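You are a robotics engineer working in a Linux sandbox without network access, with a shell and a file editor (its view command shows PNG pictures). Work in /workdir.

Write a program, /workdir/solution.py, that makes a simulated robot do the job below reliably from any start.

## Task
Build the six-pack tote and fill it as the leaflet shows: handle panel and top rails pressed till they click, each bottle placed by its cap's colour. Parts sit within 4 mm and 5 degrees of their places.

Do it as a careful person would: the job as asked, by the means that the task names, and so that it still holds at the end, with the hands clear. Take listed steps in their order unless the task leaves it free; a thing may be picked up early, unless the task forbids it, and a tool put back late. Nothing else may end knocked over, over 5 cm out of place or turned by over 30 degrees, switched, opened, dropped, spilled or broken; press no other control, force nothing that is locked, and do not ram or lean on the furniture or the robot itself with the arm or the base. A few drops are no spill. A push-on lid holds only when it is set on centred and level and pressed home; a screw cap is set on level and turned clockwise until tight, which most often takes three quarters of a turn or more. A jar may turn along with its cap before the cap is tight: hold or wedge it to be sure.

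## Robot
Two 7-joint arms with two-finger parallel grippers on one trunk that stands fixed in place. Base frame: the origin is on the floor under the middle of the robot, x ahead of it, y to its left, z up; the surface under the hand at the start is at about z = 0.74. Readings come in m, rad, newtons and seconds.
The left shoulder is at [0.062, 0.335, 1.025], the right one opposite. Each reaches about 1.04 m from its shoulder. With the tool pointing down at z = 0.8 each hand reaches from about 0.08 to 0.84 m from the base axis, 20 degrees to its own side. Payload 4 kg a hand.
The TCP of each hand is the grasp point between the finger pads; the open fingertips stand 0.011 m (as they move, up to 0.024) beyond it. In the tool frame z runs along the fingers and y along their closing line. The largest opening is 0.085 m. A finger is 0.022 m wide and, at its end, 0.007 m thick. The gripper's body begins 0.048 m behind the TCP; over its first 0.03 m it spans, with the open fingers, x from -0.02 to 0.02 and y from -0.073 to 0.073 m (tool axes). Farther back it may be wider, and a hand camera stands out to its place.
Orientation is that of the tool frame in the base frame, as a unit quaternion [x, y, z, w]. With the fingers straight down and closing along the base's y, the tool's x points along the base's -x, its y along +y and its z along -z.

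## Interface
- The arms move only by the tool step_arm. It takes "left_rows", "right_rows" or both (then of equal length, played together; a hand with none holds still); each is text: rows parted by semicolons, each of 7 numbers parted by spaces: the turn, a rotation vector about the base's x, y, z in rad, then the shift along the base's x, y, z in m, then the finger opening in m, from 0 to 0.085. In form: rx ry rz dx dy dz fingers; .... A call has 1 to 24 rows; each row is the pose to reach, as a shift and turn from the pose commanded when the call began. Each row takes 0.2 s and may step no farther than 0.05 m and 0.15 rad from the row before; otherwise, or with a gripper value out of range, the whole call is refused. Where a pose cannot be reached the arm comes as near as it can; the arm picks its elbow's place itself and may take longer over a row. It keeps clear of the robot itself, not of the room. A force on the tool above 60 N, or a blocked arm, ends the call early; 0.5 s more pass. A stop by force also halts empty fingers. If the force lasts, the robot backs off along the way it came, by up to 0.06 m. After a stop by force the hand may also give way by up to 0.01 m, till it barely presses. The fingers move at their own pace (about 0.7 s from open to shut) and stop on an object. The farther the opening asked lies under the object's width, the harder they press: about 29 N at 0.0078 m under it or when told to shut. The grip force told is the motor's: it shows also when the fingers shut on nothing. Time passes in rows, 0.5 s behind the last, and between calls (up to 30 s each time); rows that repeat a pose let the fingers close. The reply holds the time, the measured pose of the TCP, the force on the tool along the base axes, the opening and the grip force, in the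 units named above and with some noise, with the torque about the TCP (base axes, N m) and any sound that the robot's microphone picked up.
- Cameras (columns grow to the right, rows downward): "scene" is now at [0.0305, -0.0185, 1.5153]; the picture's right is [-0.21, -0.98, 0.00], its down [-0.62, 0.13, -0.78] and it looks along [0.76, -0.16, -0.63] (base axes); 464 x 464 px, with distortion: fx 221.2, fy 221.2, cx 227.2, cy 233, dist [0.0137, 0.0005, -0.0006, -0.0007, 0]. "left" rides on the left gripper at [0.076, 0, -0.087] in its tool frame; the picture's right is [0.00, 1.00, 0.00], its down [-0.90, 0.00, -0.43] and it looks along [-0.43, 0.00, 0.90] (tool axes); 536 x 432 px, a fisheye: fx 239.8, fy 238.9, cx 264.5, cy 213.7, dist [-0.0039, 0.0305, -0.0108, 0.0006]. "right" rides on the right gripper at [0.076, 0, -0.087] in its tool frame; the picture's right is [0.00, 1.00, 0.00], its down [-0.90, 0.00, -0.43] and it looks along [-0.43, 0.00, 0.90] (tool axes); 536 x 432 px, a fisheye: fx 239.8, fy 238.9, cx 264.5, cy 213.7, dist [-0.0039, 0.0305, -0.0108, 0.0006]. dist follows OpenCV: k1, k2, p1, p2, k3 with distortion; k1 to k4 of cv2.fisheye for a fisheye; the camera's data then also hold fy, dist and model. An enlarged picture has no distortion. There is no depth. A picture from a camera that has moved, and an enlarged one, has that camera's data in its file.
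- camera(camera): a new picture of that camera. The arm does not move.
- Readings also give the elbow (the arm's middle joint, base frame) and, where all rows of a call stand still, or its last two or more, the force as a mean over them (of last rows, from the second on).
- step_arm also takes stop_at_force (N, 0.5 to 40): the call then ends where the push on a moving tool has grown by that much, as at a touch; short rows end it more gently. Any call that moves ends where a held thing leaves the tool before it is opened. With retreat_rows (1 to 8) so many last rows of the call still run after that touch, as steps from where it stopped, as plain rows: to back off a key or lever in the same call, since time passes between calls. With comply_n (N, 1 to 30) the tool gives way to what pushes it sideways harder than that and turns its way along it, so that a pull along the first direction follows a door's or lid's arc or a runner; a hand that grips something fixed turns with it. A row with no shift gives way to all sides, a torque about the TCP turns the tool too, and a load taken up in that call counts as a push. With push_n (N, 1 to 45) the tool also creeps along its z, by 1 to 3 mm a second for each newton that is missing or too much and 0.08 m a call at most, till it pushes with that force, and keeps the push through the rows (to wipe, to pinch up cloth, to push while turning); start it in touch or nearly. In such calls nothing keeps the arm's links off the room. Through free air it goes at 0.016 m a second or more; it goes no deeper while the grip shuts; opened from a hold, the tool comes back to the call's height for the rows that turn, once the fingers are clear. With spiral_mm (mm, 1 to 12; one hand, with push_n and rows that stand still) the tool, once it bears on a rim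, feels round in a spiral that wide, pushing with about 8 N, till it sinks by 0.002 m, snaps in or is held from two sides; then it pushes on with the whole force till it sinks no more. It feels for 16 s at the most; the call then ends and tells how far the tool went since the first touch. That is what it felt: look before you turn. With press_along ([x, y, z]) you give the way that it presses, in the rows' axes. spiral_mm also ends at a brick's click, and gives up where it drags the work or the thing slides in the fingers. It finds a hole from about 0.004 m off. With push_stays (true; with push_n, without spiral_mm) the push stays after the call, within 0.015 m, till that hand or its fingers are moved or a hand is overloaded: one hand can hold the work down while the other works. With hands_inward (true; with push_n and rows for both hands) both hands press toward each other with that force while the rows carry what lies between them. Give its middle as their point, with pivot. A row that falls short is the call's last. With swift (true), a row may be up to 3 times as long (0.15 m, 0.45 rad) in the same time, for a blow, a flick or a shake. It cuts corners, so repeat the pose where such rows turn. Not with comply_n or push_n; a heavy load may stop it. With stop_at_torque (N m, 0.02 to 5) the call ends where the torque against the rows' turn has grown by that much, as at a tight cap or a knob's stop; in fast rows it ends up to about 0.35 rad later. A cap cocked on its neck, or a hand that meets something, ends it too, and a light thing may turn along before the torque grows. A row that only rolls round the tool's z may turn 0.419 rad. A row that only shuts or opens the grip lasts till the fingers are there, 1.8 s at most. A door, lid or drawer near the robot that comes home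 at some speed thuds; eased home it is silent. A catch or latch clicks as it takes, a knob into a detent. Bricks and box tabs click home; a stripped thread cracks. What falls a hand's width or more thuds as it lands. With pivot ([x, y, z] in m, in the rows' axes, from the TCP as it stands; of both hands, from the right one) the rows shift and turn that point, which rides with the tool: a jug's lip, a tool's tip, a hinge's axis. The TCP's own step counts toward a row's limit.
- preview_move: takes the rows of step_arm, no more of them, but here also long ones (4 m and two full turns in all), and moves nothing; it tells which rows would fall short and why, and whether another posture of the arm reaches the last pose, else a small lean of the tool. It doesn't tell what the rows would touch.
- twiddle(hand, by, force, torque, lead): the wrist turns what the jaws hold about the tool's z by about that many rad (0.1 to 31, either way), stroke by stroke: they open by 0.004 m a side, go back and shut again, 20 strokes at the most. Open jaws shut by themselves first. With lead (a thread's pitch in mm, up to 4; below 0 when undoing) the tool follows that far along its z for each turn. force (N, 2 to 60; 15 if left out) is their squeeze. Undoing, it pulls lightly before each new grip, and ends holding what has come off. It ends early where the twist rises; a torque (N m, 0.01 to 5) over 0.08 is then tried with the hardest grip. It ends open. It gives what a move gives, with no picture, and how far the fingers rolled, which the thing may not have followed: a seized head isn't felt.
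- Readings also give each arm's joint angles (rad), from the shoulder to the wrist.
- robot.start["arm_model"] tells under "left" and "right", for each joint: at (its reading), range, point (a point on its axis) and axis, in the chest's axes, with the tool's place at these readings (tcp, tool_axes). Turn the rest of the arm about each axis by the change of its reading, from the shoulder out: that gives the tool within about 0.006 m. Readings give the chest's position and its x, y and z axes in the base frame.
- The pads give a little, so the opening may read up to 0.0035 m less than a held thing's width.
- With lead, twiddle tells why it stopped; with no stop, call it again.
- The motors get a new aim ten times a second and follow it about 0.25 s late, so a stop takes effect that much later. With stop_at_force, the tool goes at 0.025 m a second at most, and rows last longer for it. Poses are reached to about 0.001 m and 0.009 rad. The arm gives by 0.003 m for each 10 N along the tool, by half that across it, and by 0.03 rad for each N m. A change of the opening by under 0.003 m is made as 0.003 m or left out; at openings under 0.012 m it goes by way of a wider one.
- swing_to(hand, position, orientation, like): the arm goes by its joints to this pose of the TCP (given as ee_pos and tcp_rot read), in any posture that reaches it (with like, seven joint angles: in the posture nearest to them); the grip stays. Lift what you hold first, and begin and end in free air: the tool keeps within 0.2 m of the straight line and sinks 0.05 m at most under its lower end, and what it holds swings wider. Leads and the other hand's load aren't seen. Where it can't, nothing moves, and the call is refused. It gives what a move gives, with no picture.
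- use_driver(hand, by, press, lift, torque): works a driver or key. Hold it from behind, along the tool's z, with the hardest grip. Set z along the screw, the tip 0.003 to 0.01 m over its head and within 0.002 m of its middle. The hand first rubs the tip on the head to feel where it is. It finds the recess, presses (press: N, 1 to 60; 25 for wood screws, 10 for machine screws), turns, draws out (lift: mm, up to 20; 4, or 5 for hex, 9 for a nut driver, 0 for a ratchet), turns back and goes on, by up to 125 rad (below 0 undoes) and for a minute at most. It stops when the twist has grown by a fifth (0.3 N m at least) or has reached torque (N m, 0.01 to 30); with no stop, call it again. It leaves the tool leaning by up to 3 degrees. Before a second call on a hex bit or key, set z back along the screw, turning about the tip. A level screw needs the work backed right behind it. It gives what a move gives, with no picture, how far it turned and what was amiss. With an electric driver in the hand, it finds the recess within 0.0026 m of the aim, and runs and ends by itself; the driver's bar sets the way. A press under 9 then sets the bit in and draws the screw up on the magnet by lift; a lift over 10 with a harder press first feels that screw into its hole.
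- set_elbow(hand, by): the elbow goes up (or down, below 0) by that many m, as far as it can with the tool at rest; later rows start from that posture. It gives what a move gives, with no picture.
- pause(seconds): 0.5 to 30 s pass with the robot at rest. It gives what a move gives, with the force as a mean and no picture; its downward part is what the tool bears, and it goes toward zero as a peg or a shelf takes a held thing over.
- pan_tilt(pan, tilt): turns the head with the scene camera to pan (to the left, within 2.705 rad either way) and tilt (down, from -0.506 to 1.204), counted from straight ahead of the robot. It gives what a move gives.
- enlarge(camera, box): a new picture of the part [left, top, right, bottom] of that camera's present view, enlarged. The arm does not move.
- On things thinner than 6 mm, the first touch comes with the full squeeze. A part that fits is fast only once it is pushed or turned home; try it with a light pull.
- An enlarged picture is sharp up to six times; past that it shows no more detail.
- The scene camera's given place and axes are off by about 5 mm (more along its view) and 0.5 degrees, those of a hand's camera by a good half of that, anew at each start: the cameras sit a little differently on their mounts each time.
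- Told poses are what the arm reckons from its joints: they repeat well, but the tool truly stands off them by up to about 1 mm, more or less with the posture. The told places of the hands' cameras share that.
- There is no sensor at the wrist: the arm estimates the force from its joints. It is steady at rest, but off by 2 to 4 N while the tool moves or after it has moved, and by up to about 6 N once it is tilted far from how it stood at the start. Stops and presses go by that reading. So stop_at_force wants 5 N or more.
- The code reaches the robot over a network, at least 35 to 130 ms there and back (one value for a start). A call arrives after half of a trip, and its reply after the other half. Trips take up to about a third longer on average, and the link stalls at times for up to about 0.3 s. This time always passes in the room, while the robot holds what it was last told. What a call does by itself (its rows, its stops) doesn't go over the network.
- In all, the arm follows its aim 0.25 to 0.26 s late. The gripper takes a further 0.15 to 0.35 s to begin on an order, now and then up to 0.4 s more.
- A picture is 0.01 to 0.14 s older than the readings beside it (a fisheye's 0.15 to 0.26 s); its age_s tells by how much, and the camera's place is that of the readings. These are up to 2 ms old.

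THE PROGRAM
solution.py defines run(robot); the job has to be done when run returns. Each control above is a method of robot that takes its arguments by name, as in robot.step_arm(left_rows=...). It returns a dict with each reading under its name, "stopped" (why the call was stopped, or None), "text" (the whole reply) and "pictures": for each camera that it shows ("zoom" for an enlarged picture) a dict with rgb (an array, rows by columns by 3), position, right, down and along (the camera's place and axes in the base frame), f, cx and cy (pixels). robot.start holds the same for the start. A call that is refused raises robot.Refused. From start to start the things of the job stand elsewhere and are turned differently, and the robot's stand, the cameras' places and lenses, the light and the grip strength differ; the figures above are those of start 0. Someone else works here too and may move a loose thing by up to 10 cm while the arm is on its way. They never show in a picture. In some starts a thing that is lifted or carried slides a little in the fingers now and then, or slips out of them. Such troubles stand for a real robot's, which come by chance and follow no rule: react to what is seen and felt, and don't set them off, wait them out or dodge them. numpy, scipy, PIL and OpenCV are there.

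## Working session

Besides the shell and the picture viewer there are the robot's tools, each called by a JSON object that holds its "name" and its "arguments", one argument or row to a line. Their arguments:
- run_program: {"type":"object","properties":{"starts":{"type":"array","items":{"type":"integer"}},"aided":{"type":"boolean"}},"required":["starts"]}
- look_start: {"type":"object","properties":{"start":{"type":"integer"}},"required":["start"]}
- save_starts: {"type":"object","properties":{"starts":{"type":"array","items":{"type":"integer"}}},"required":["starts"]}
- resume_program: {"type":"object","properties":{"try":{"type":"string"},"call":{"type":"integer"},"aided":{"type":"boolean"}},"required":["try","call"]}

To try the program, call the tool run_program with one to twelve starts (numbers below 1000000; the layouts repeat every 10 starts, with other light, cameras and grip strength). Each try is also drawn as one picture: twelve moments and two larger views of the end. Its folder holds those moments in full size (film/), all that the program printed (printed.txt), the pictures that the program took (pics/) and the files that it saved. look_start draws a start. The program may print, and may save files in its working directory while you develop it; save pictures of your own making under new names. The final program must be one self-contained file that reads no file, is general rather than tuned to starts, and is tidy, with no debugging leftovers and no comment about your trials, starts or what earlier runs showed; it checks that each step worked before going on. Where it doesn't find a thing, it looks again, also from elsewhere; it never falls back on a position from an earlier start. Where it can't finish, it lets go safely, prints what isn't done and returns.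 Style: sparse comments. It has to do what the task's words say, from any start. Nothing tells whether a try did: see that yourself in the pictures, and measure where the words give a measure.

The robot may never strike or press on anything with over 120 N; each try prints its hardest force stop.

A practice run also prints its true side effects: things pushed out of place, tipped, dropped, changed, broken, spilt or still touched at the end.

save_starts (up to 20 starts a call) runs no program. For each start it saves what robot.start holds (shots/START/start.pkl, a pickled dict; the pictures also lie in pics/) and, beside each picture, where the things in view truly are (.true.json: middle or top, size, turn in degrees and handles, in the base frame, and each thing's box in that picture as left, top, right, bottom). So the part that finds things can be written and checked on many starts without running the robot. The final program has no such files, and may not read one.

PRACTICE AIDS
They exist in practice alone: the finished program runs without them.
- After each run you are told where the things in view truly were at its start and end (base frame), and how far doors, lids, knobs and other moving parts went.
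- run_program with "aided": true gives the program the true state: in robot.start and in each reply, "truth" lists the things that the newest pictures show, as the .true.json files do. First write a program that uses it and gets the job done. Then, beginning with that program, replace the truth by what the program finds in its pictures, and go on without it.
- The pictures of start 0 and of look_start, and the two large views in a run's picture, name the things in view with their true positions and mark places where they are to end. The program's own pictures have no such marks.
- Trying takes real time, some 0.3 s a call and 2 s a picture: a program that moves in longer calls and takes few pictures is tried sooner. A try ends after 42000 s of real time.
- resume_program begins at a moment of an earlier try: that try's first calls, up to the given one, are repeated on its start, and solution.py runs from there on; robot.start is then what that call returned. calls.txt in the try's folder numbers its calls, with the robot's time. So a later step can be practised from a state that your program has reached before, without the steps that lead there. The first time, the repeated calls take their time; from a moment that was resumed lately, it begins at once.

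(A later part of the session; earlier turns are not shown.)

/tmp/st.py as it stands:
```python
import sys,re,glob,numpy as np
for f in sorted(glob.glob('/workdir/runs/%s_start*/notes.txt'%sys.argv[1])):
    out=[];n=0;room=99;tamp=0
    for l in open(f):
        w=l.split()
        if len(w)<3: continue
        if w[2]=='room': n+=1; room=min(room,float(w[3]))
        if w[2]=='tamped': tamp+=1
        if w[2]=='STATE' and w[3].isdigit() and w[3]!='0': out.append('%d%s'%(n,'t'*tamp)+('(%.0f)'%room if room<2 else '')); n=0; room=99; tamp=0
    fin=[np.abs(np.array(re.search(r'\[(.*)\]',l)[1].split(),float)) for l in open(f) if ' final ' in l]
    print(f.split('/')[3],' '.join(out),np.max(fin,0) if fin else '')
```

View /workdir/runs/032_start118/film.png

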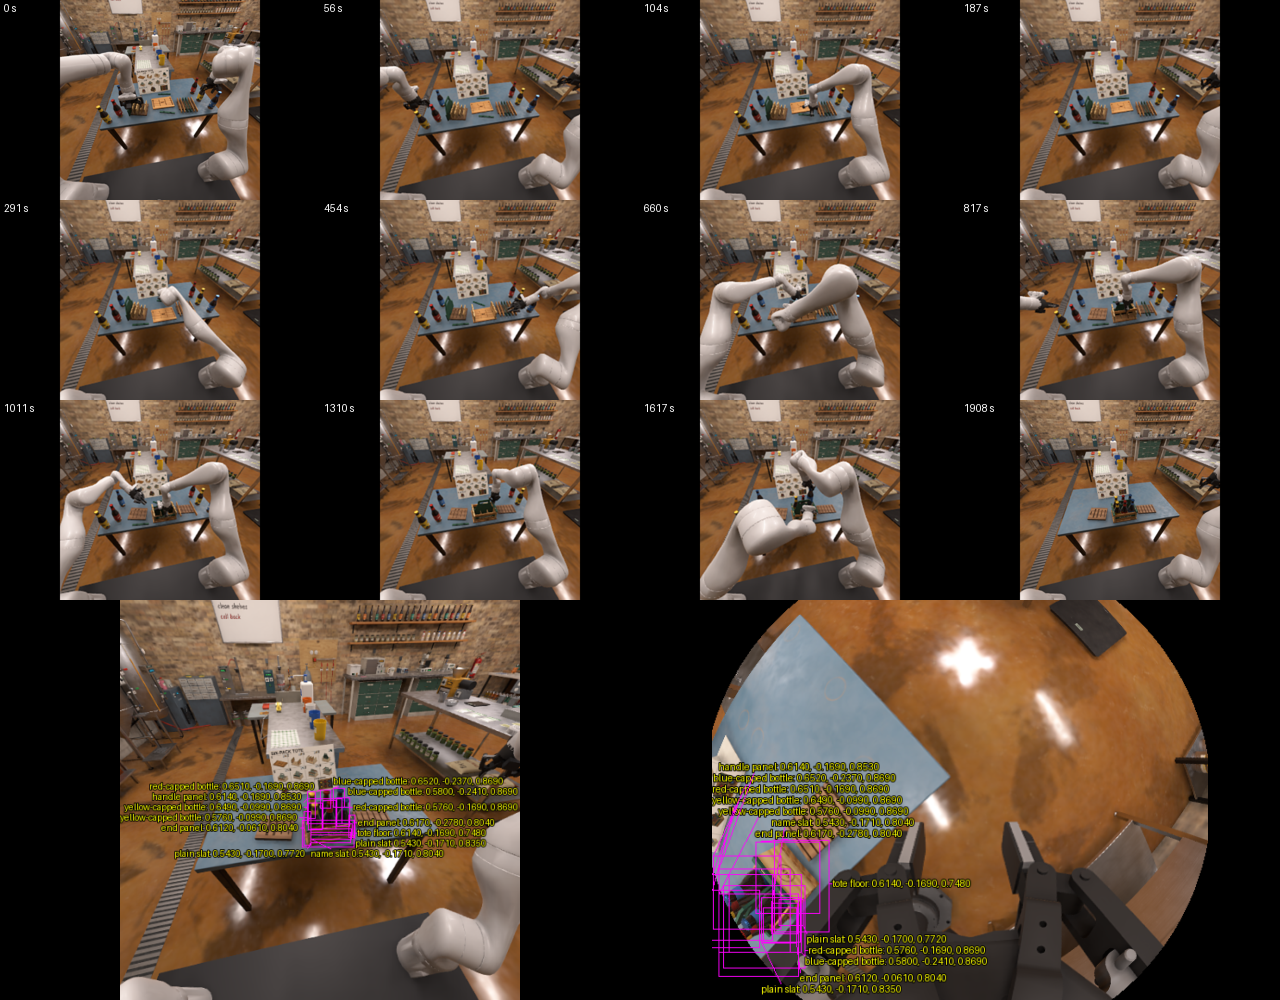

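```bash
cd /workdir; grep -E "AGAIN|DROP|MOVED|TROUBLE|DONE|RELAY" runs/032_start118/notes.txt; cat runs/032_start118/printed.txt | tail; python3 /tmp/st.py 032
```

```text
  64  107 DROP top rail [558.5 -91.7 769.3|-0.05 0.30 74.17] 0.00
  64  107 AGAIN the top rail has slipped in the fingers
 758 1198 DROP top rail [736.9 -277.7 902.7|0.20 -0.07 18.89] 0.00
 758 1198 AGAIN the top rail has slipped in the fingers
 895 1417 DROP red-capped bottle [848.7 -600.0 766.6|0.10 0.21 -0.01] 28.80
 895 1417 AGAIN the red-capped bottle has slipped in the fingers
 902 1423 AGAIN the red-capped bottle keeps sliding
1200 1907 DONE
032_start118 1 1 1 1 1 1 1 1 1 1 1 1(1) 1 1 1 1 1 1 1 [0.83 2.88 0.35 0.47 0.4  0.16]
```

```bash
cd /workdir; cat src/h_job.py | sed -n 1,520p
```

```text
# ---------------------------------------------------------------- the job

IN_HAND = spread(4, 0.5, 4, 0.4, 3, 0.4)
IN_TOTE = spread(0.6, 0.5, 0.3, 0.4, 0.2, 0.3)
GROOVED = (HANDLE_PANEL, PLAIN, NAMED)
CLICKING = (HANDLE_PANEL, TOP_RAIL)
WOODWORK = ([(END_PANEL, flat(0, END_AT * MM, 0, 180)), (END_PANEL, flat(0, -END_AT * MM, 0))]
            + [(CROSS_DIVIDER, flat(0, side * DIVIDER_AT * MM, 0)) for side in (-1, 1)] + [(HANDLE_PANEL, flat(0, 0, 0, 90))]
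            + [(kind, flat(side * SLAT_AT * MM, 0, level * SLAT_HEIGHT * MM, 90))
               for level, kind in enumerate((PLAIN, NAMED, PLAIN)) for side in (1, -1)])
RAILS = [(TOP_RAIL, flat(0, side * (END_AT + 3) * MM, WALL * MM)) for side in (-1, 1)]
CELLS = [flat(x * MM, y * MM, 0) for x in (36, -36) for y in (70, 0, -70)]


def likes(kind, T):
    """The poses in which a part looks the same as at T."""
    yaws = range(0, 360, 15) if kind in BOTTLES.values() else [0] if kind is END_PANEL else [0, 180]
    return [(T @ flat(0, 0, 0, yaw), 0) for yaw in yaws]


def pushed_side(A, B):
    """The side, as a heading in its own frame, from which two fingers push a thing from A to B; None if they cannot."""
    step = (A - B)[:2, 3]
    against = math.atan2(step[1], step[0]) / DEG
    side = 90 * round((against - yaw_of(A)) / 90) % 360
    steady = np.linalg.norm(step) > 0.08 * abs(wrap(yaw_of(A) - yaw_of(B))) * DEG
    return side if steady and all(abs(wrap(against - yaw_of(T) - side)) < 22 for T in (A, B)) else None


def behind(shape, side):
    """Tool poses, in a flat thing's frame, with the open fingertips just over the table at one of its sides."""
    out, found = turn("z", side)[:, 0], []
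    for lean, roll in product((0, 10, 20, 30, *range(35, 57, 3)), (0, 180)):
        corner = out * ((shape.hull @ out).max() + (np.ptp(shape.hull[:, 2]) - 3 * MM) * np.tan(lean * DEG) + 5 * MM)
        corner[2] = shape.hull[:, 2].min() + 3 * MM
        found.append((pose(corner, pointing(side, lean)) @ pose((0.011, 0, -0.011), turn("z", roll)), lean / 100))
    return found


def fingertips_at(point, heading, lean):
    """The tool pose at which the closed fingertips bear on a point from above."""
    return pose(point, pointing(heading, lean)) @ pose((0.011 * (lean > 0), 0, -0.024))


def on_top(point, leans, step=30):
    """Tool poses with the closed fingertips on a point, each with a cost."""
    return [(fingertips_at(point, heading, lean), lean / 60) for heading, lean in product(range(0, 360, step), leans)]


class Job(Bench):
    def __init__(self, robot):
        super().__init__(robot)
        self.steps, self.setbacks, self.trouble = [], 0, None

    def loose(self, kind):
        return [t for t in self.things if t.kind is kind and t.seat is None]

    def standing(self, thing):
        return Stage([(thing.T, 0)], self.around(thing), [thing.kind.wide, thing.kind.thickness], 0.03, (0, OUTWARD), thing.away,
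                     heavy=thing.round)

    def seated(self, kind, T, obstacles):
        return Stage(likes(kind, T), obstacles, [kind.loose, kind.thickness], (self.over(kind, T, 20) - T)[2, 3])

    def over(self, kind, T, height):
        """The pose above T at which a part is so many mm short of meeting the tote."""
        return raised(T, self.floor.T[2, 3] + kind.entry + height * MM - T[2, 3])

    def plans(self, holds, first, last, arms=None):
        """After setbacks, chance has a say in the grasp, so that the same one does not fail again."""
        holds = [(T, cost + 0.3 * self.setbacks * self.rng.random()) for T, cost in holds]
        return plans(arms or self.arms.values(), holds, first, last)

    def choose(self, holds, first, last, arms=None):
        return next(self.plans(holds, first, last, arms), None)

    @property
    def holder(self):
        return next((arm for arm in self.arms.values() if arm.load), None)

    # ------------------------------------------------------------ making room

    def clearance(self, pieces):
        """A function that tells how far points on the table are from these pieces and from its edge."""
        def cells(points):
            return np.clip((np.asarray(points)[..., :2] - (0.2, -1.2)) / 0.003, 0, (399, 799)).round().astype(np.int32)

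        free = np.zeros((800, 400), np.uint8)
        cv2.fillConvexPoly(free, cells(self.rim), 1)
        for shape, T in pieces:
            cv2.fillConvexPoly(free, cv2.convexHull(cells(apply(T, shape.hull))), 0)
        distance = cv2.distanceTransform(free, cv2.DIST_L2, 5) * 0.003
        return lambda points: distance[cells(points)[..., 1], cells(points)[..., 0]]

    def work_place(self):
        """A pose for the floor at which the arms reach all of the tote, and its walls leave room to take the slats."""
        clear = self.clearance(pieces_of(t for t in self.things if t not in self.family(self.floor) and t.kind is not TOP_RAIL))
        left, right = self.arms["left"], self.arms["right"]
        slats = np.reshape([apply(t.T, [(-0.03, 0, 0), (0.03, 0, 0)]) for t in self.loose(PLAIN)], (-1, 2, 3))

        def mark(T):
            way = min(clear(apply(between(self.floor.T, T, s), FLOOR.wires)).min() for s in (0.25, 0.5, 0.75))
            reach = min(left.slack(T @ pose((0, END_AT * MM, 0.125), pointing(0, 0))),
                        right.slack(T @ pose((SLAT_AT * MM, 0, 0.16), pointing(90, 7))))
            beside = (np.abs(apply(inv(T), slats)) - FLOOR.box[-1])[..., :2].max((1, 2)).min(initial=0.06)
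            return (3 * min(way, 0.008) + 3 * min(clear(apply(T, FLOOR.wires)).min(), 0.028) + 2 * min(reach, 0.035) + beside
                    - 0.1 * apart(T, self.floor.T)[0] * MM - 0.015 * (pushed_side(self.floor.T, T) is None))

        places = [flat(*place, self.floor.T[2, 3], yaw_of(self.floor.T)) for place in grid(self.floor.T[:3, 3], 0.24, 0.008)
                  if 0.55 < place[0] < 0.72 and abs(place[1] + 0.15) < 0.2]
        best = max(places, key=mark)
        return best if mark(best) > mark(self.floor.T) + 0.018 else self.floor.T

    def push_plan(self, thing, goals):
        """The best push to one of these goals, with two fingers behind a thing, from the side that suits the first of them."""
        side = pushed_side(thing.T, goals[0][0])
        goals = [(T, cost) for T, cost in goals if pushed_side(thing.T, T) == side]
        return side is not None and self.choose(behind(thing.shape, side), Stage([(thing.T, 0)], self.around(), [WIDE], 0.04),
                                                Stage(goals, self.around(*self.family(thing)), [WIDE], 0.04))

    def draw_plan(self, thing, goals):
        """The best way to take a flat thing to one of these goals, with the fingertips on a rail or hooked in the floor's middle slot."""
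        holds = on_top(RAIL_HEIGHT * MM * UP, range(0, 61, 10))
        if thing is self.floor:
            holds = on_top((0, 0.013 * unit(offset(thing.T, goals[0][0])[:2])[1], -2 * MM), (30, 40, 50), 180)
        return self.choose(holds, Stage([(thing.T, 0)], self.around(thing), [0], 0.03),
                           Stage(goals, self.around(*self.family(thing)), [0], 0.03))

    def draw(self, arm, T, step):
        """Presses the closed fingertips on a thing at T and takes it along over the table."""
        arm.move(raised(T, -0.006), speed=0.003, stop_at_force=6)
        arm.move(arm.aim, arm.aim, shifted(arm.aim, step), speed=0.005, push_n=7, press_along=[0, 0, -1])
        arm.move(raised(arm.aim, 0.05), speed=0.01)
        arm.resync()

    def push(self, thing, plan):
        """Slides a flat thing over the table, with two fingers behind it or the closed ones on top."""
        arm, stopped = plan.arm, None
        self.approach(thing, plan)
        T = thing.T @ plan.grasp
        arm.move(raised(T, 0.025))
        if plan.widths[0]:
            stopped = arm.move(T, speed=0.004, stop_at_force=6) or arm.move(
                plan.goal @ pose(-5 * MM * unit(plan.grasp[:3, 3] * (1, 1, 0))) @ plan.grasp, speed=0.005, stop_at_force=25)
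            arm.move(raised(arm.aim, 0.045), speed=0.015)
        else:
            self.draw(arm, T, (plan.goal - thing.T)[:3, 3] * (1, 1, 0))
        put(self.family(thing), thing.T if stopped else plan.goal)
        self.find(thing)
        note("pushed", thing.name, bool(plan.widths[0]), T, plan.goal, thing.T)

    def relay(self, thing, holds, spots, onward):
        """A plan that sets a thing down at one of these spots, from which there is a plan onward."""
        here, table = self.standing(thing), Stage([], self.around(thing), [thing.kind.loose], 0.03)
        for _ in range(24 if self.choose(holds, here, anywhere()) else 0):
            then = onward(spots[:200])
            if not then:
                spots = spots[200:]
                continue
            table.poses = likes(thing.kind, then.start)
            plan = self.choose(holds, here, table)
            if plan:
                return plan
            spots = [(T, cost) for T, cost in spots if apart(T, then.start)[0] > 30 or apart(T, then.start)[1] > 10 and not thing.round]

    def bring_near(self, bottle, last):
        """Moves a bottle to where a hand can take it by its neck to the last stage; tells whether it did."""
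        def onward(spots):
            turned = [(T, cost) for spot, cost in spots for T, _ in likes(bottle.kind, spot)]
            return self.choose([(then.grasp, 0)], Stage(turned, others, [bottle.kind.wide], 0.03, heavy=True), anywhere(), [then.arm])

        holds, others = [hold for hold in grasps(bottle.kind) if by_neck(hold[0])], self.around(bottle)
        then, places = self.choose(holds, anywhere(), last), self.top[::7, :2]
        spots = [(flat(*place, self.height), 2 * np.linalg.norm(place - bottle.T[:2, 3]) - 20 * min(room, 0.09))
                 for place, room in zip(places, self.clearance(others[:-1])(places)) if room > 0.05]
        plan = then and self.relay(bottle, holds, sorted(spots, key=lambda spot: spot[1]), onward)
        if plan:
            note("RELAY", bottle.name, plan.arm.name, plan.cost, plan.start, plan.goal, then.arm.name, then.cost)
            self.take(bottle, plan)
            self.put_down(plan.arm, plan.goal)
        return bool(plan)

    def stow(self, rail, floor, keep_free):
        """Brings a rail to a free place from which it can later be put on the tote at this floor pose."""
        for dearest in 4 * [1.5] + 2 * [np.inf]:
            self.lay_rails()
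            if self.rail_ready(rail, floor, keep_free, dearest):
                return
        raise Trouble("a top rail does not come within reach")

    def rail_ready(self, rail, floor, keep_free, dearest):
        """Tells whether a rail lies well enough; if not, moves it one step on."""
        others = [t for t in self.things if t not in (rail, *self.family(self.floor))]
        clear, line = self.clearance(pieces_of(others) + keep_free), np.outer(np.linspace(-0.08, 0.08, 9), (1, 0, 0))
        later = (self.around(rail, self.floor, *(t for t in others if t.base)) + [(FLOOR, floor)]
                 + [(kind.shape, floor @ seat) for kind, seat in WOODWORK])
        last = self.seated(TOP_RAIL, floor @ RAILS[0][1], later)

        def onward(spots):
            first = Stage(spots, later + [(RAIL, floor @ seat) for _, seat in RAILS], [TOP_RAIL.wide], 0.03)
            return next(plans(self.arms.values(), grasps(TOP_RAIL), first, last), None)

        def slide_in(spots, planner):
            goals = [(T, 8 * min(np.linalg.norm(apply(T, line[2:-2]) - arm.shoulder, axis=1).min() for arm in self.arms.values()))
                     for T in spots if apart(T, rail.T)[0] > 30
                     and all(clear(apply(between(rail.T, T, s), line)).min() > min(room_now, 0.02) for s in (0.25, 0.5, 0.75))]
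            return goals and planner(rail, sorted(goals, key=lambda goal: goal[1])[:150])

        room_now = clear(apply(rail.T, line)).min()
        plan = room_now > 0.022 and onward([(rail.T, 0)])
        if plan and plan.cost < dearest:
            return True
        places, spots = grid(rail.T[:3, 3], 0.4, 0.016), []
        for angle in range(-90, 90, 10):
            R = flat(0, 0, self.height, yaw_of(rail.T) + angle)
            rooms = clear(places[:, None] + apply(R, line)[:, :2]).min(1)
            spots += [(shifted(R, (*place, 0)), 2 * np.linalg.norm(place - rail.T[:2, 3]) + 20 * max(0.045 - room, 0) + abs(angle) / 200)
                      for place, room in zip(places, rooms) if room > 0.025 and place[0] < 0.88]
        spots.sort(key=lambda spot: spot[1])
        carry = self.relay(rail, grasps(TOP_RAIL), [(T, cost) for T, cost in spots if apart(T, rail.T)[0] > 40], onward)
        slide = (not carry or carry.cost > 2) and slide_in([T for T, _ in spots if pushed_side(rail.T, T) in (90, 270)], self.push_plan)
        if not (slide or carry):
            slide = slide_in([T for T, _ in spots if apart(T, rail.T)[1] < 2], self.draw_plan)
        if slide:
            self.push(rail, slide)
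        elif carry:
            self.take(rail, carry)
            self.put_down(carry.arm, carry.goal)
        elif not plan:
            raise Trouble("no hand gets at a top rail")
        return not (slide or carry)

    def make_room(self):
        """Draws the floor and the rails to where the arms can work on them."""
        for _ in range(4):
            self.lay_rails()
            goal = self.work_place()
            note("work place", goal)
            if apart(goal, self.floor.T)[0] < 13:
                break
            swept = [(FLOOR, between(self.floor.T, goal, s)) for s in np.linspace(0, 1, 5)]
            for rail in self.loose(TOP_RAIL):
                if gap(rail.placed(), swept) < 0.012:
                    self.stow(rail, goal, swept)
            plan = self.push_plan(self.floor, [(goal, 0)]) or self.draw_plan(self.floor, [(goal, 0)])
            if not plan:
                raise Trouble("the floor is out of reach")
            self.push(self.floor, plan)
        else:
            raise Trouble("the floor does not slide")
        for rail in self.loose(TOP_RAIL):
            self.stow(rail, self.floor.T, self.floor.placed())

    # ------------------------------------------------------------ taking and putting

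    def approach(self, thing, plan):
        """Brings the hand up to a thing and measures it from there."""
        arm, before = plan.arm, thing.T
        self.park(self.other(arm))
        arm.grip(plan.widths[0])
        self.travel(arm, thing.away(thing.T @ plan.grasp, 0.045))
        if arm.flipped:
            self.park(arm)
            raise Trouble(f"the {arm.name} arm has flipped over")
        family = self.family(thing)
        views = [self.eyes.look(arm.name), self.eyes.look("scene", together(family).corners(), 0.02)]
        if thing.fallen:
            found = alone = self.match(thing, views, [thing.T @ flip for flip in thing.shape.unlike])
            self.settle(thing, views)
        else:
            found = self.measure(family, views)
< truncated lines 272-278 >
...re @ plan.grasp, thing.T @ plan.grasp)) < 12:
            return
        raise Trouble(f"the {thing.name} was not where it had been")

    def close_on(self, thing, plan):
        arm, T = plan.arm, thing.T @ plan.grasp
        arm.move(thing.away(T, 0.04))
        blocked = arm.move(T, speed=0.005, stop_at_force=8) and apart(arm.T, T)[0] > 2.5
        if blocked or not arm.seize(thing, plan.grasp, plan.widths[1]):
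            note("no grip", blocked, arm.width / MM)
            arm.grip(plan.widths[0])
            arm.move(thing.away(T, 0.045), speed=0.01)
            raise Trouble(f"the fingers did not close on the {thing.name}")
        note("took", arm.width / MM, arm.squeeze, offset(T, arm.T) / spread(1, 1, 1, 1, 1, 1))

    def take(self, thing, plan):
        arm = plan.arm
        self.approach(thing, plan)
        self.close_on(thing, plan)
        thing.base, thing.bound, thing.origin = None, None, thing.T
        if thing.round:
            self.draw_near(arm)
        for _ in range(6):
            rise = next((h for h in np.arange(0.03, 0.2, 0.005) if gap(thing.placed(raised(thing.T, h)), self.around(thing)) > 0.013), 0.03)
            arm.move(raised(arm.aim, rise), speed=0.008, **({"stop_at_force": 20} if thing.fallen else {}))
            if not thing.fallen or self.gauge(arm):
                break

    def draw_near(self, arm):
        """Brings a far bottle in just over the table, as the shoulder hardly lifts it at full stretch."""
        start = T = raised(arm.aim, 6 * MM)
        step, others = 5 * MM * unit((arm.shoulder - T[:3, 3]) * (1, 1, 0)), self.around(arm.load)[:-1]
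        while arm.stretch(T) > 0.62 and gap(arm.pieces(T) + arm.load.placed(T @ arm.hold), others) > 0.015:
            T = shifted(T, step)
        if T is not start:
            arm.move(start, T, speed=0.003)
            note("near", (T - start)[:3, 3] / MM, apart(arm.T, T))

    def swung(self, holder, angles):
        """The poses of a held part that has turned between the fingers."""
        return [tilted(holder.T, (0, 0, 0.017), angle) @ holder.hold for angle in angles]

    def slid(self, holder, view):
        """Guesses of how a held part sits after it has slid and turned between the fingers."""
        thing = holder.load
        if thing.round:
            return [T @ pose(by * UP) for T in self.swung(holder, range(-44, 45, 4)) for by in (-0.014, -0.005, 0.005, 0.014)]
        poses = [shifted(T, holder.T[:3, :3] @ (x, 0, z)) for T in self.swung(holder, range(-180, 180, 6))
                 for x, z in grid(np.array([0, 0.01]), 0.04, 0.008)]
        poses = [T for T in poses if thing.shape.holds(apply(inv(T) @ holder.T, PAD[::2] + (0, holder.width / 2 - 2 * MM, 0))).any()]
        order = np.argsort(-coverage(thing.shape, [Clues(view, thing.shape.colour, self.around(thing))], poses)) if poses else []
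        return self.swung(holder, range(-90, 91, 9)) + [poses[i] for i in order[:24:2]]

    def gauge(self, holder):
        """Measures how a part sits in the fingers; tells whether that is as it was thought."""
        thing, before = holder.load, holder.load.T
        views = [self.eyes.look("scene", thing.corners(), 0.05)]
        views += [self.eyes.look(name) for name, arm in self.arms.items() if not arm.resting]
        if self.match(thing, views, [thing.T @ flip for flip in thing.shape.unlike]) < 0.75:
            if not self.match(thing, views, [thing.T] + self.slid(holder, views[0])):
                raise Trouble(f"the {thing.name} is not seen in the hand")
        if thing.kind is NAMED and thing.fallen:
            self.read_name(thing, views)
        holder.hold = inv(holder.T) @ thing.T
        note("gauge", offset(before, thing.T) / spread(1, 1, 1, 1, 1, 1))
        return np.linalg.norm(apply(before - thing.T, thing.shape.hull), axis=1).max() < 0.01

    def slipped(self, arm):
        """Keeps a part that still hangs in the fingers after a slip; else takes the hand off it."""
        thing, arm.load = arm.load, None
        thing.bound, thing.fallen = None, True
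        if abs(arm.grip(0) - arm.held_width) < (7 if thing.round else 3) * MM:
            arm.load, arm.held_width = thing, arm.width
            if thing.round:
                arm.hold = arm.hold @ pose(-0.015 * UP)
                thing.T = arm.T @ arm.hold
            with suppress(Trouble):
                self.gauge(arm)
                if gap(thing.placed(), self.around(thing)) > 8 * MM:
                    return
            if thing.round:
                return
            arm.load = None
        self.lose(thing)
        arm.grip(min(arm.width + 0.012, WIDE))
        arm.move(raised(arm.aim, 0.05), speed=0.01)

    def release(self, arm):
        thing, arm.load = arm.load, None
        arm.grip(min(arm.held_width + thing.kind.loose - thing.kind.thickness + MM, WIDE))
        arm.move(raised(arm.aim, 0.045), speed=0.01)

    def put_down(self, arm, T):
        thing = arm.load
        if max(apart(raised(T, (thing.T - T)[2, 3]), thing.T)) > 2.5:
            self.travel(arm, raised(T, 0.03 if thing.round else 0.025) @ inv(arm.hold), 0.025)
        arm.carry(raised(T, -0.015 if thing.round else -MM), speed=0.003, stop_at_force=6)
        self.release(arm)
        if not (thing.round or thing.kind is TOP_RAIL and T[2, 2] > 0.99):
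            return self.lose(thing)
        thing.T, thing.fallen = flat(*thing.T[:2, 3], self.height, yaw_of(thing.T)), False
        if self.measure([thing], [self.eyes.look(arm.name)]) < 0.5:
            self.find(thing)

    def free_spots(self, thing, turns, width):
        """A stage of places on the bare table where a thing can be set down, turned in one of these ways."""
        clear, spots = self.clearance(self.around(thing)[:-1]), []
        for R in turns:
            corners = np.vstack([apply(pose(R=R) @ T, shape.wires[::4]) for shape, T in thing.pieces])
            middle = np.r_[corners[:, :2].mean(0), corners[:, 2].min()]
            places = np.vstack([self.top[::7], thing.T[:3, 3] + middle]) * (1, 1, 0) + self.height * UP - middle
            spots += [(pose(place, R), (20 if thing.round else 1) * np.linalg.norm((place - thing.T[:3, 3])[:2]) - 20 * min(room, 0.05))
                      for place, room in zip(places, clear(places[:, None] + corners).min(1)) if room > 0.015 and place[0] < 0.85]
        return Stage(sorted(spots, key=lambda spot: spot[1])[:120], self.around(thing), [min(width + 0.012, WIDE), width], 0.03)

    def set_aside(self, arm):
        """Puts what a hand holds down on the bare table."""
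        thing = arm.load
        level = flat(0, 0, 0, yaw_of(thing.T)) if thing.T[2, 2] > 0.95 or thing.round else thing.T
        spots = self.free_spots(thing, [turn("z", yaw) @ level[:3, :3] for yaw in (0, -30, 30, -60, 60)], arm.held_width)
        plan = self.choose([(inv(arm.hold), 0)], anywhere(), spots, [arm])
        if not plan:
            raise Trouble(f"there is no room to put the {thing.name} down")
        self.put_down(arm, plan.goal)

    # ------------------------------------------------------------ getting fallen parts back

    def pickings(self, thing, poses):
        """Ways to take a fallen part, at one of these poses, by whatever edges offer."""
        return merge(*(self.plans(holds, Stage(poses, self.around(thing), [min(width + 0.012, WIDE), width], 0.045, away=backed), anywhere())
                       for width, holds in pinches(thing.kind).items()), key=lambda plan: plan.cost)

    def meeting(self, thing, holder, grasp, width, last):
        """Where and how the other hand can take a part over; it has a goal if that grasp suits the last stage."""
        taker, kind, width = self.other(holder), thing.kind, min(width + 0.012, WIDE)
        beside = anywhere(hand_at(grasp, width) + hand_at(backed(grasp, 0.04), width), [kind.wide + 0.006, kind.thickness], 4 * MM)
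        for holds, stage in ((grasps(kind), last), (pinches(kind)[kind.thickness], anywhere())):
            tried = []
            for plan in islice(self.plans(holds, beside, stage, [taker]), 60):
                if all(apart(plan.grasp, other)[1] > 12 for other in tried) and len(tried) < 8:
                    tried.append(plan.grasp)
                    found = midair([(holder, grasp), (taker, plan.grasp)], thing, self.around(thing), self.height)
                    if found:
                        return plan._replace(cost=plan.cost + found[0] + 3 * (stage is not last), start=found[1],
                                             goal=plan.goal if stage is last else None)

    def hand_over(self, holder, last):
        """Passes a part from hand to hand till one holds it by its top edge, fit for the last stage."""
        thing = holder.load
        thing.fallen = True
        if thing.round:
            return self.go_on(holder, last)
        for _ in range(8):
            plan = self.meeting(thing, holder, inv(holder.hold), holder.held_width, last)
            if not plan:
                self.set_aside(holder)
                break
            taker = plan.arm
            note("MEET", holder.name, plan.cost, plan.start, plan.start @ inv(holder.hold), plan.start @ plan.grasp, plan.goal is not None)
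            self.park(taker)
            taker.grip(plan.widths[0])
            self.travel(holder, plan.start @ inv(holder.hold), 0.025)
            if not self.gauge(holder):
                continue
            self.travel(taker, backed(thing.T @ plan.grasp, 0.06))
            if not self.gauge(holder):
                continue
            self.close_on(thing, plan)
            holder.load = None
            holder.grip(min(holder.held_width + 0.012, WIDE))
            holder.move(backed(holder.aim, 0.06), speed=0.008)
            self.park(holder)
            holder = taker
            if self.gauge(holder) and plan.goal is not None:
                thing.bound, thing.fallen = inv(self.floor.T) @ plan.goal, False
                return
        raise Trouble(f"the {thing.name} does not pass from hand to hand")

    def go_on(self, arm, last):
        """Goes on with a bottle that has slid in the fingers if it is close to the tote; else sets it down to take it afresh."""
        bottle = arm.load
        close = self.clearance(self.floor.placed())(bottle.T[:3, 3]) < 0.04 and bottle.T[2, 3] > self.floor.T[2, 3] - 5 * MM
        plan = close and self.choose([(inv(arm.hold), 0)], anywhere(), last, [arm])
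        if not plan:
            self.set_aside(arm)
            raise Trouble(f"the {bottle.name} keeps sliding")
        bottle.bound, bottle.fallen = inv(self.floor.T) @ plan.goal, False

    def slides(self, thing):
        """Steps along the table that would give a fallen part more room, the best first."""
        known, points = self.around(thing), apply(thing.T, thing.shape.skin[0])
        relief, middle, face = Relief(known, self.height), points.mean(0), thing.T[:3, 1] * np.sign(thing.T[2, 1])
        level = levelled(thing.T, thing.shape.skin[0].mean(0)) if face[2] > 0.75 else thing.T
        clear = self.clearance([(shape, T) for shape, T in known if apply(T, shape.hull)[:, 2].max() > points[:, 2].min() + 3 * MM])
        lying, goals = apply(level, thing.shape.skin[0]), []
        for heading in math.atan2(face[1], face[0]) / DEG + (np.arange(0, 360, 15) if face[2] > 0.75 else np.r_[80:101:5, 260:281:5]):
            way = turn("z", heading)[:, 0]
            for distance in np.arange(0.03, min(leeway(np.vstack([points, apply(thing.T, thing.shape.wires)]), way, known), 0.19), 0.015):
                step = distance * way
                if not self.on_table([middle + step], 0.07)[0] and step[0] < 0:
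                    break
                cost = 3 * distance - 20 * min(clear(lying + step).min(), 0.06) + 8 * max((middle + step)[0] - 0.66, 0)
                rise = relief.rise((lying + step)[None])[0] * (face[2] > 0.75)
                goals.append((shifted(level, step + rise * UP), cost))
        goals = sorted(goals, key=lambda goal: goal[1])[:max(len(goals) // 2, 30):len(goals) // 60 + 1]
        for T in chain((plan.start for plan in islice(self.pickings(thing, goals), 8)), (T for T, _ in goals)):
            yield (T - level)[:3, 3] * (1, 1, 0)

    def drag(self, thing):
        """Slides a fallen part to where there is room to take it, with the closed fingertips on top of it or behind it."""
        points, normals = apply(thing.T, thing.shape.skin[0]), unit(thing.shape.skin[1]) @ thing.T[:3, :3].T
        wires, middle, back, tried = apply(thing.T, thing.shape.wires), points.mean(0), inv(thing.T), []
        tops = points[(normals[:, 2] > 0.85) & (np.ptp(wires[:, 2]) < 0.045)]
        tops = tops[np.argsort(np.linalg.norm((tops - middle)[:, :2], axis=1))[:25:3]]
        pressed = [(back @ T, cost + 20 * np.linalg.norm((point - middle)[:2])) for point in tops for T, cost in on_top(point, (0, 15, 30, 45))]

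        def from_behind(way):
            across = np.cross(way, UP)
            heights = {max(middle[2] - depth * MM, wires[:, 2].min() + least * MM) for depth, least in ((0, 3.5), (14, 2), (28, 2))}
            for aside, height in product(np.arange(-3, 4) * 0.007, heights):
                met = wires[(np.abs((wires - middle) @ across - aside) < 0.009) & (wires[:, 2] > height + MM)]
                tip = middle + (((met - middle) @ way).min(initial=0) - 0.02) * way + aside * across
                for heading, lean in product(range(0, 360, 45), (0, 8, 16, 28, 40)) if len(met) else ():
                    tip[2] = height + 0.011 * math.sin(lean * DEG)
                    T = backed(pose(tip, pointing(math.atan2(way[1], way[0]) / DEG + heading, lean)), 0.024)
                    if gap(hand_at(shifted(T, 0.025 * way), 0)[:1], thing.placed(), 0) < -2 * MM:
                        yield back @ T, lean / 60 + 30 * abs(aside) + 10 * (height - min(heights))

        def stroke(holds, step, obstacles):
            ends = Stage([(thing.T, 0)], obstacles, [0], 0.045), Stage([(shifted(thing.T, step), 0)], self.around(thing), [0], 0.045)
            return next((plan for plan in islice(self.plans(holds, *ends), 20) if all(
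                gap(hand_at(shifted(thing.T, s * step) @ plan.grasp, 0), self.around(thing)) > MM for s in np.linspace(0, 1, 12))), None)

        for step in self.slides(thing):
            if len(tried) < 12 and all(np.linalg.norm(step - other) > 0.01 for other in tried):
                tried.append(step)
        strokes = chain(((stroke(from_behind(unit(step)), step + 0.01 * unit(step), self.around()), step, False) for step in tried),
                        ((stroke(pressed, step, self.around(thing)), step, True) for step in tried))
        plan, step, pressing = next((option for option in strokes if option[0]), (None,) * 3)
        if not plan:
            raise Trouble(f"the {thing.name} lies where no hand gets at it")
        note("DRAG", plan.arm.name, bool(pressing), step / MM, thing.T @ plan.grasp)
        self.approach(thing, plan)
```

```bash
cd /workdir; cat dev/dry.py; ls /tmp/dry | grep -E "^(116|139|146)"
```

```text
# dry.py SEED0 SEED1 : plans the whole job on random layouts, with an ideal robot and no pictures
import sys,time,os
os.environ['OMP_NUM_THREADS']=os.environ['OPENBLAS_NUM_THREADS']='1'
exec(open('/workdir/dev/top.py').read())
cv2.setNumThreads(1)
LOG=[]; RISK={}
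def note(*a): LOG.append(' '.join(map(_fmt,a)))
START=pickle.load(open('/workdir/runs/025_start30/log.pkl','rb'))['start']
class Fake:
    class Refused(Exception): pass
    start=START
def layout(seed,wide=1.0):
    rng=np.random.default_rng(seed); job=Job(Fake()); job.height=0.74
    job.rim=np.array([(.495,-.76),(1.2,-.76),(1.2,.47),(.495,.47)],np.float32)
    job.table=Shape('table').solid([(*c/MM,z) for c in job.rim for z in (-40,0)])
    g=grid(np.array([.8,0]),.96,.012); g=np.c_[g,np.full(len(g),.74)]; job.top=g[job.on_table(g,.01)]
    def rack(name,shape,kinds,pitch,foot):
        base=Thing(name,shape,np.eye(4)); return [base]+[part(k,flat(0,(i-(len(kinds)-1)/2)*pitch,foot,0),base) for i,k in enumerate(kinds)]
    B=BOTTLES
    while True:
        spec=[([Thing('floor',FLOOR,np.eye(4))],(.69,.755),(-.2,-.12),(-8,8)),([Thing('leaflet',LEAFLET,np.eye(4))],(.94,1.02),(-.18,-.02),(-12,12)),
          (rack('panel rack',PANEL_RACK,[CROSS_DIVIDER]*2+[END_PANEL]*2+[HANDLE_PANEL],.038,.018),(.6,.75),(.05,.16),(-22,22)),
          (rack('slat rack',SLAT_RACK,[PLAIN]*2+[NAMED]*2+[PLAIN]*2,.034,.006),(.63,.78),(-.48,-.38),(-29,29)),
          ([part(TOP_RAIL,np.eye(4))],(.53,.62),(-.34,-.04),(55,125)),([part(TOP_RAIL,np.eye(4))],(.85,.95),(-.26,-.04),(55,125) if rng.random()<.8 else (0,180)),
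          ([part(B['yellow'],np.eye(4))],(.555,.64),(.26,.41),(0,0)),([part(B['red'],np.eye(4))],(.62,.78),(.25,.41),(0,0)),([part(B['blue'],np.eye(4))],(.8,.96),(.14,.41),(0,0)),
          ([part(B['blue'],np.eye(4))],(.555,.66),(-.725,-.56),(0,0)),([part(B['yellow'],np.eye(4))],(.62,.78),(-.72,-.56),(0,0)),([part(B['red'],np.eye(4))],(.81,.96),(-.72,-.54),(0,0))]
        job.things=[]
        for things,xs,ys,yaws in spec:
            for _ in range(60):
                put(things,flat(rng.uniform(*xs),rng.uniform(*ys),.74+.016*(things[0].name=='floor'),rng.uniform(*yaws)))
                pts=np.vstack([apply(T,s.wires) for s,T in pieces_of(things)])
                if job.clearance(pieces_of(job.things))(pts).min()>(.018 if things[0].round else .011): break
            else: break
            job.things+=things
        else: break
    job.floor,job.leaflet=job.things[:2]
    for a in job.arms.values(): a.T=a.aim=a.rest; a.elbow=a.posture(a.T)[1]; a.q=a.posture(a.T)[2]; a.job=job
    job.steps=WOODWORK+RAILS+[(BOTTLES[(CAPS*2)[i]],CELLS[i]) for i in (1,0,2,4,3,5)]
    return job
def go(self,T):
    self.T=self.aim=T; sw=self.swivel(T); _,self.elbow,self.q=self.posture(T,sw)
    if self.load: self.load.T=T@self.hold
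def send(self,poses,**o):
    job=self.job
    for T in poses:
        s=max(self.slack(T),self.slack(T,OUTWARD))
        if s<-.008: note('REACH',self.name,s/MM,T,sys._getframe(2).f_code.co_name); break
    if not o:
        obs=job.around(self.load)+job.other(self).pieces()
        for T in list(poses)[1::2]:
            g=gap(hand_at(T,self.width),obs,.001)
            if g<-.0015: note('BUMP',self.name,g/MM,T,sys._getframe(2).f_code.co_name); break
    if self.load and sys._getframe(2).f_code.co_name=='travel':
        P=[self.aim@self.hold]+[T@self.hold for T in poses]; c=self.load.shape.ball[0]
        for a,b in zip(P,P[1:]):
            low=min(apply(b@t,s.hull)[:,2].min() for s,t in self.load.pieces)-job.height; ds=max(np.linalg.norm(apply(a-b,self.load.shape.hull),axis=1).max(),0)
            RISK.setdefault((len(job.steps)-len(job.missing()),self.load.name),[]).append((ds,low,apply(b,c)[0]))
    T=poses[-1]
    if self.load and 'stop_at_force' in o:
        low=min(apply(T@self.hold@t,s.hull)[:,2].min() for s,t in self.load.pieces)
        if low<job.height: T=raised(T,job.height-low)
    go(self,T)
def grip(self,o): self.opening=self.width=o; return o
def seize(self,thing,grasp,width):
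    self.opening=0; self.width=self.held_width=width; self.load=thing; self.hold=inv(self.T)@thing.T; return True
Arm.send,Arm.grip,Arm.seize=send,grip,seize
Arm.swing=lambda self,T,sw=0: (note('swing',self.name,sys._getframe(1).f_code.co_name),go(self,T))
Arm.raise_elbow=lambda self:None
Arm.flipped=Arm.wound=False
Eyes.look=lambda *a,**k:None
Bench.measure=lambda *a,**k:1
Bench.locate=Job.sight=Job.gauge=lambda *a,**k:True
Bench.review=lambda self:self.park_free()
_press=Job.press
def press(self,thing):
    arm,touch=self.touch(thing,0); arm.heard.append('click'); arm.move(raised(touch,.04))
Job.press=press
def fit(*a,**k): pass
def persist(self,step):
    seen=[]
    def once():
        if len(seen)>4: raise RuntimeError('gave up: '+seen[-1])
        try: return step()
        except Trouble as e: seen.append(str(e)); raise
    return _persist(self,once)
Job.persist=persist
_watch=Job.watch
def watch(self,holder,goal):
    _watch(self,holder,goal)
    if self.other(holder).resting: note('NOWATCH',holder.load.name)
Job.watch=watch
def dry(seed):
    job=layout(seed); del LOG[:]; RISK.clear(); t0=time.time(); im=top(pieces_of(job.things),job.rim); res='ok'
    try:
        for arm in job.arms.values():
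            for heading,lean,height in ((20*arm.side-20,45,.14),(-95*arm.side,25,.17),(-20*arm.side,10,.17)): job.peer(arm,job.floor.T[:3,3],heading,lean,height)
            job.park(arm)
        job.persist(job.make_room); job.build(); job.let_go()
    except Exception as e: res='FAIL %r'%e; LOG.append(_tb.format_exc())
    os.makedirs('/tmp/dry',exist_ok=True); cv2.imwrite('/tmp/dry/%d.png'%seed,np.hstack([im,top(pieces_of(job.things),job.rim)])); open('/tmp/dry/%d.txt'%seed,'w').write('\n'.join(LOG)+'\n')
    R={k:np.array(v) for k,v in RISK.items()}
    if os.environ.get('RISK'): print(' '.join('%s:%d/%d/%d'%(k[1][:1]+k[1].split()[-1][:1],100*v[:,0].sum(),100*v[:,1].max(),100*v[:,2].min()) for k,v in R.items()),'risk %.3f'%sum((v[:,0]*v[:,1]).sum() for v in R.values()))
    odd=[l[:60] for l in LOG if l.split()[0] in ('AGAIN','REACH','BUMP','NOWATCH') or 'withdraw' in l]
    print(seed,res,19-len(job.missing()),'%.0fs'%(time.time()-t0),'maxcost %.1f'%max([0]+[float(re.search(r'(left|right) (\S+)',l)[2]) for l in LOG if l.startswith('PLAN')]),sorted(set(odd))[:5],flush=True)
    return job
import re
if __name__=='__main__' and sys.argv[0].endswith('dry.py'):
    for seed in range(int(sys.argv[1]),int(sys.argv[2])): dry(seed)
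116.png
116.txt
139.png
139.txt
146.png
146.txt
```

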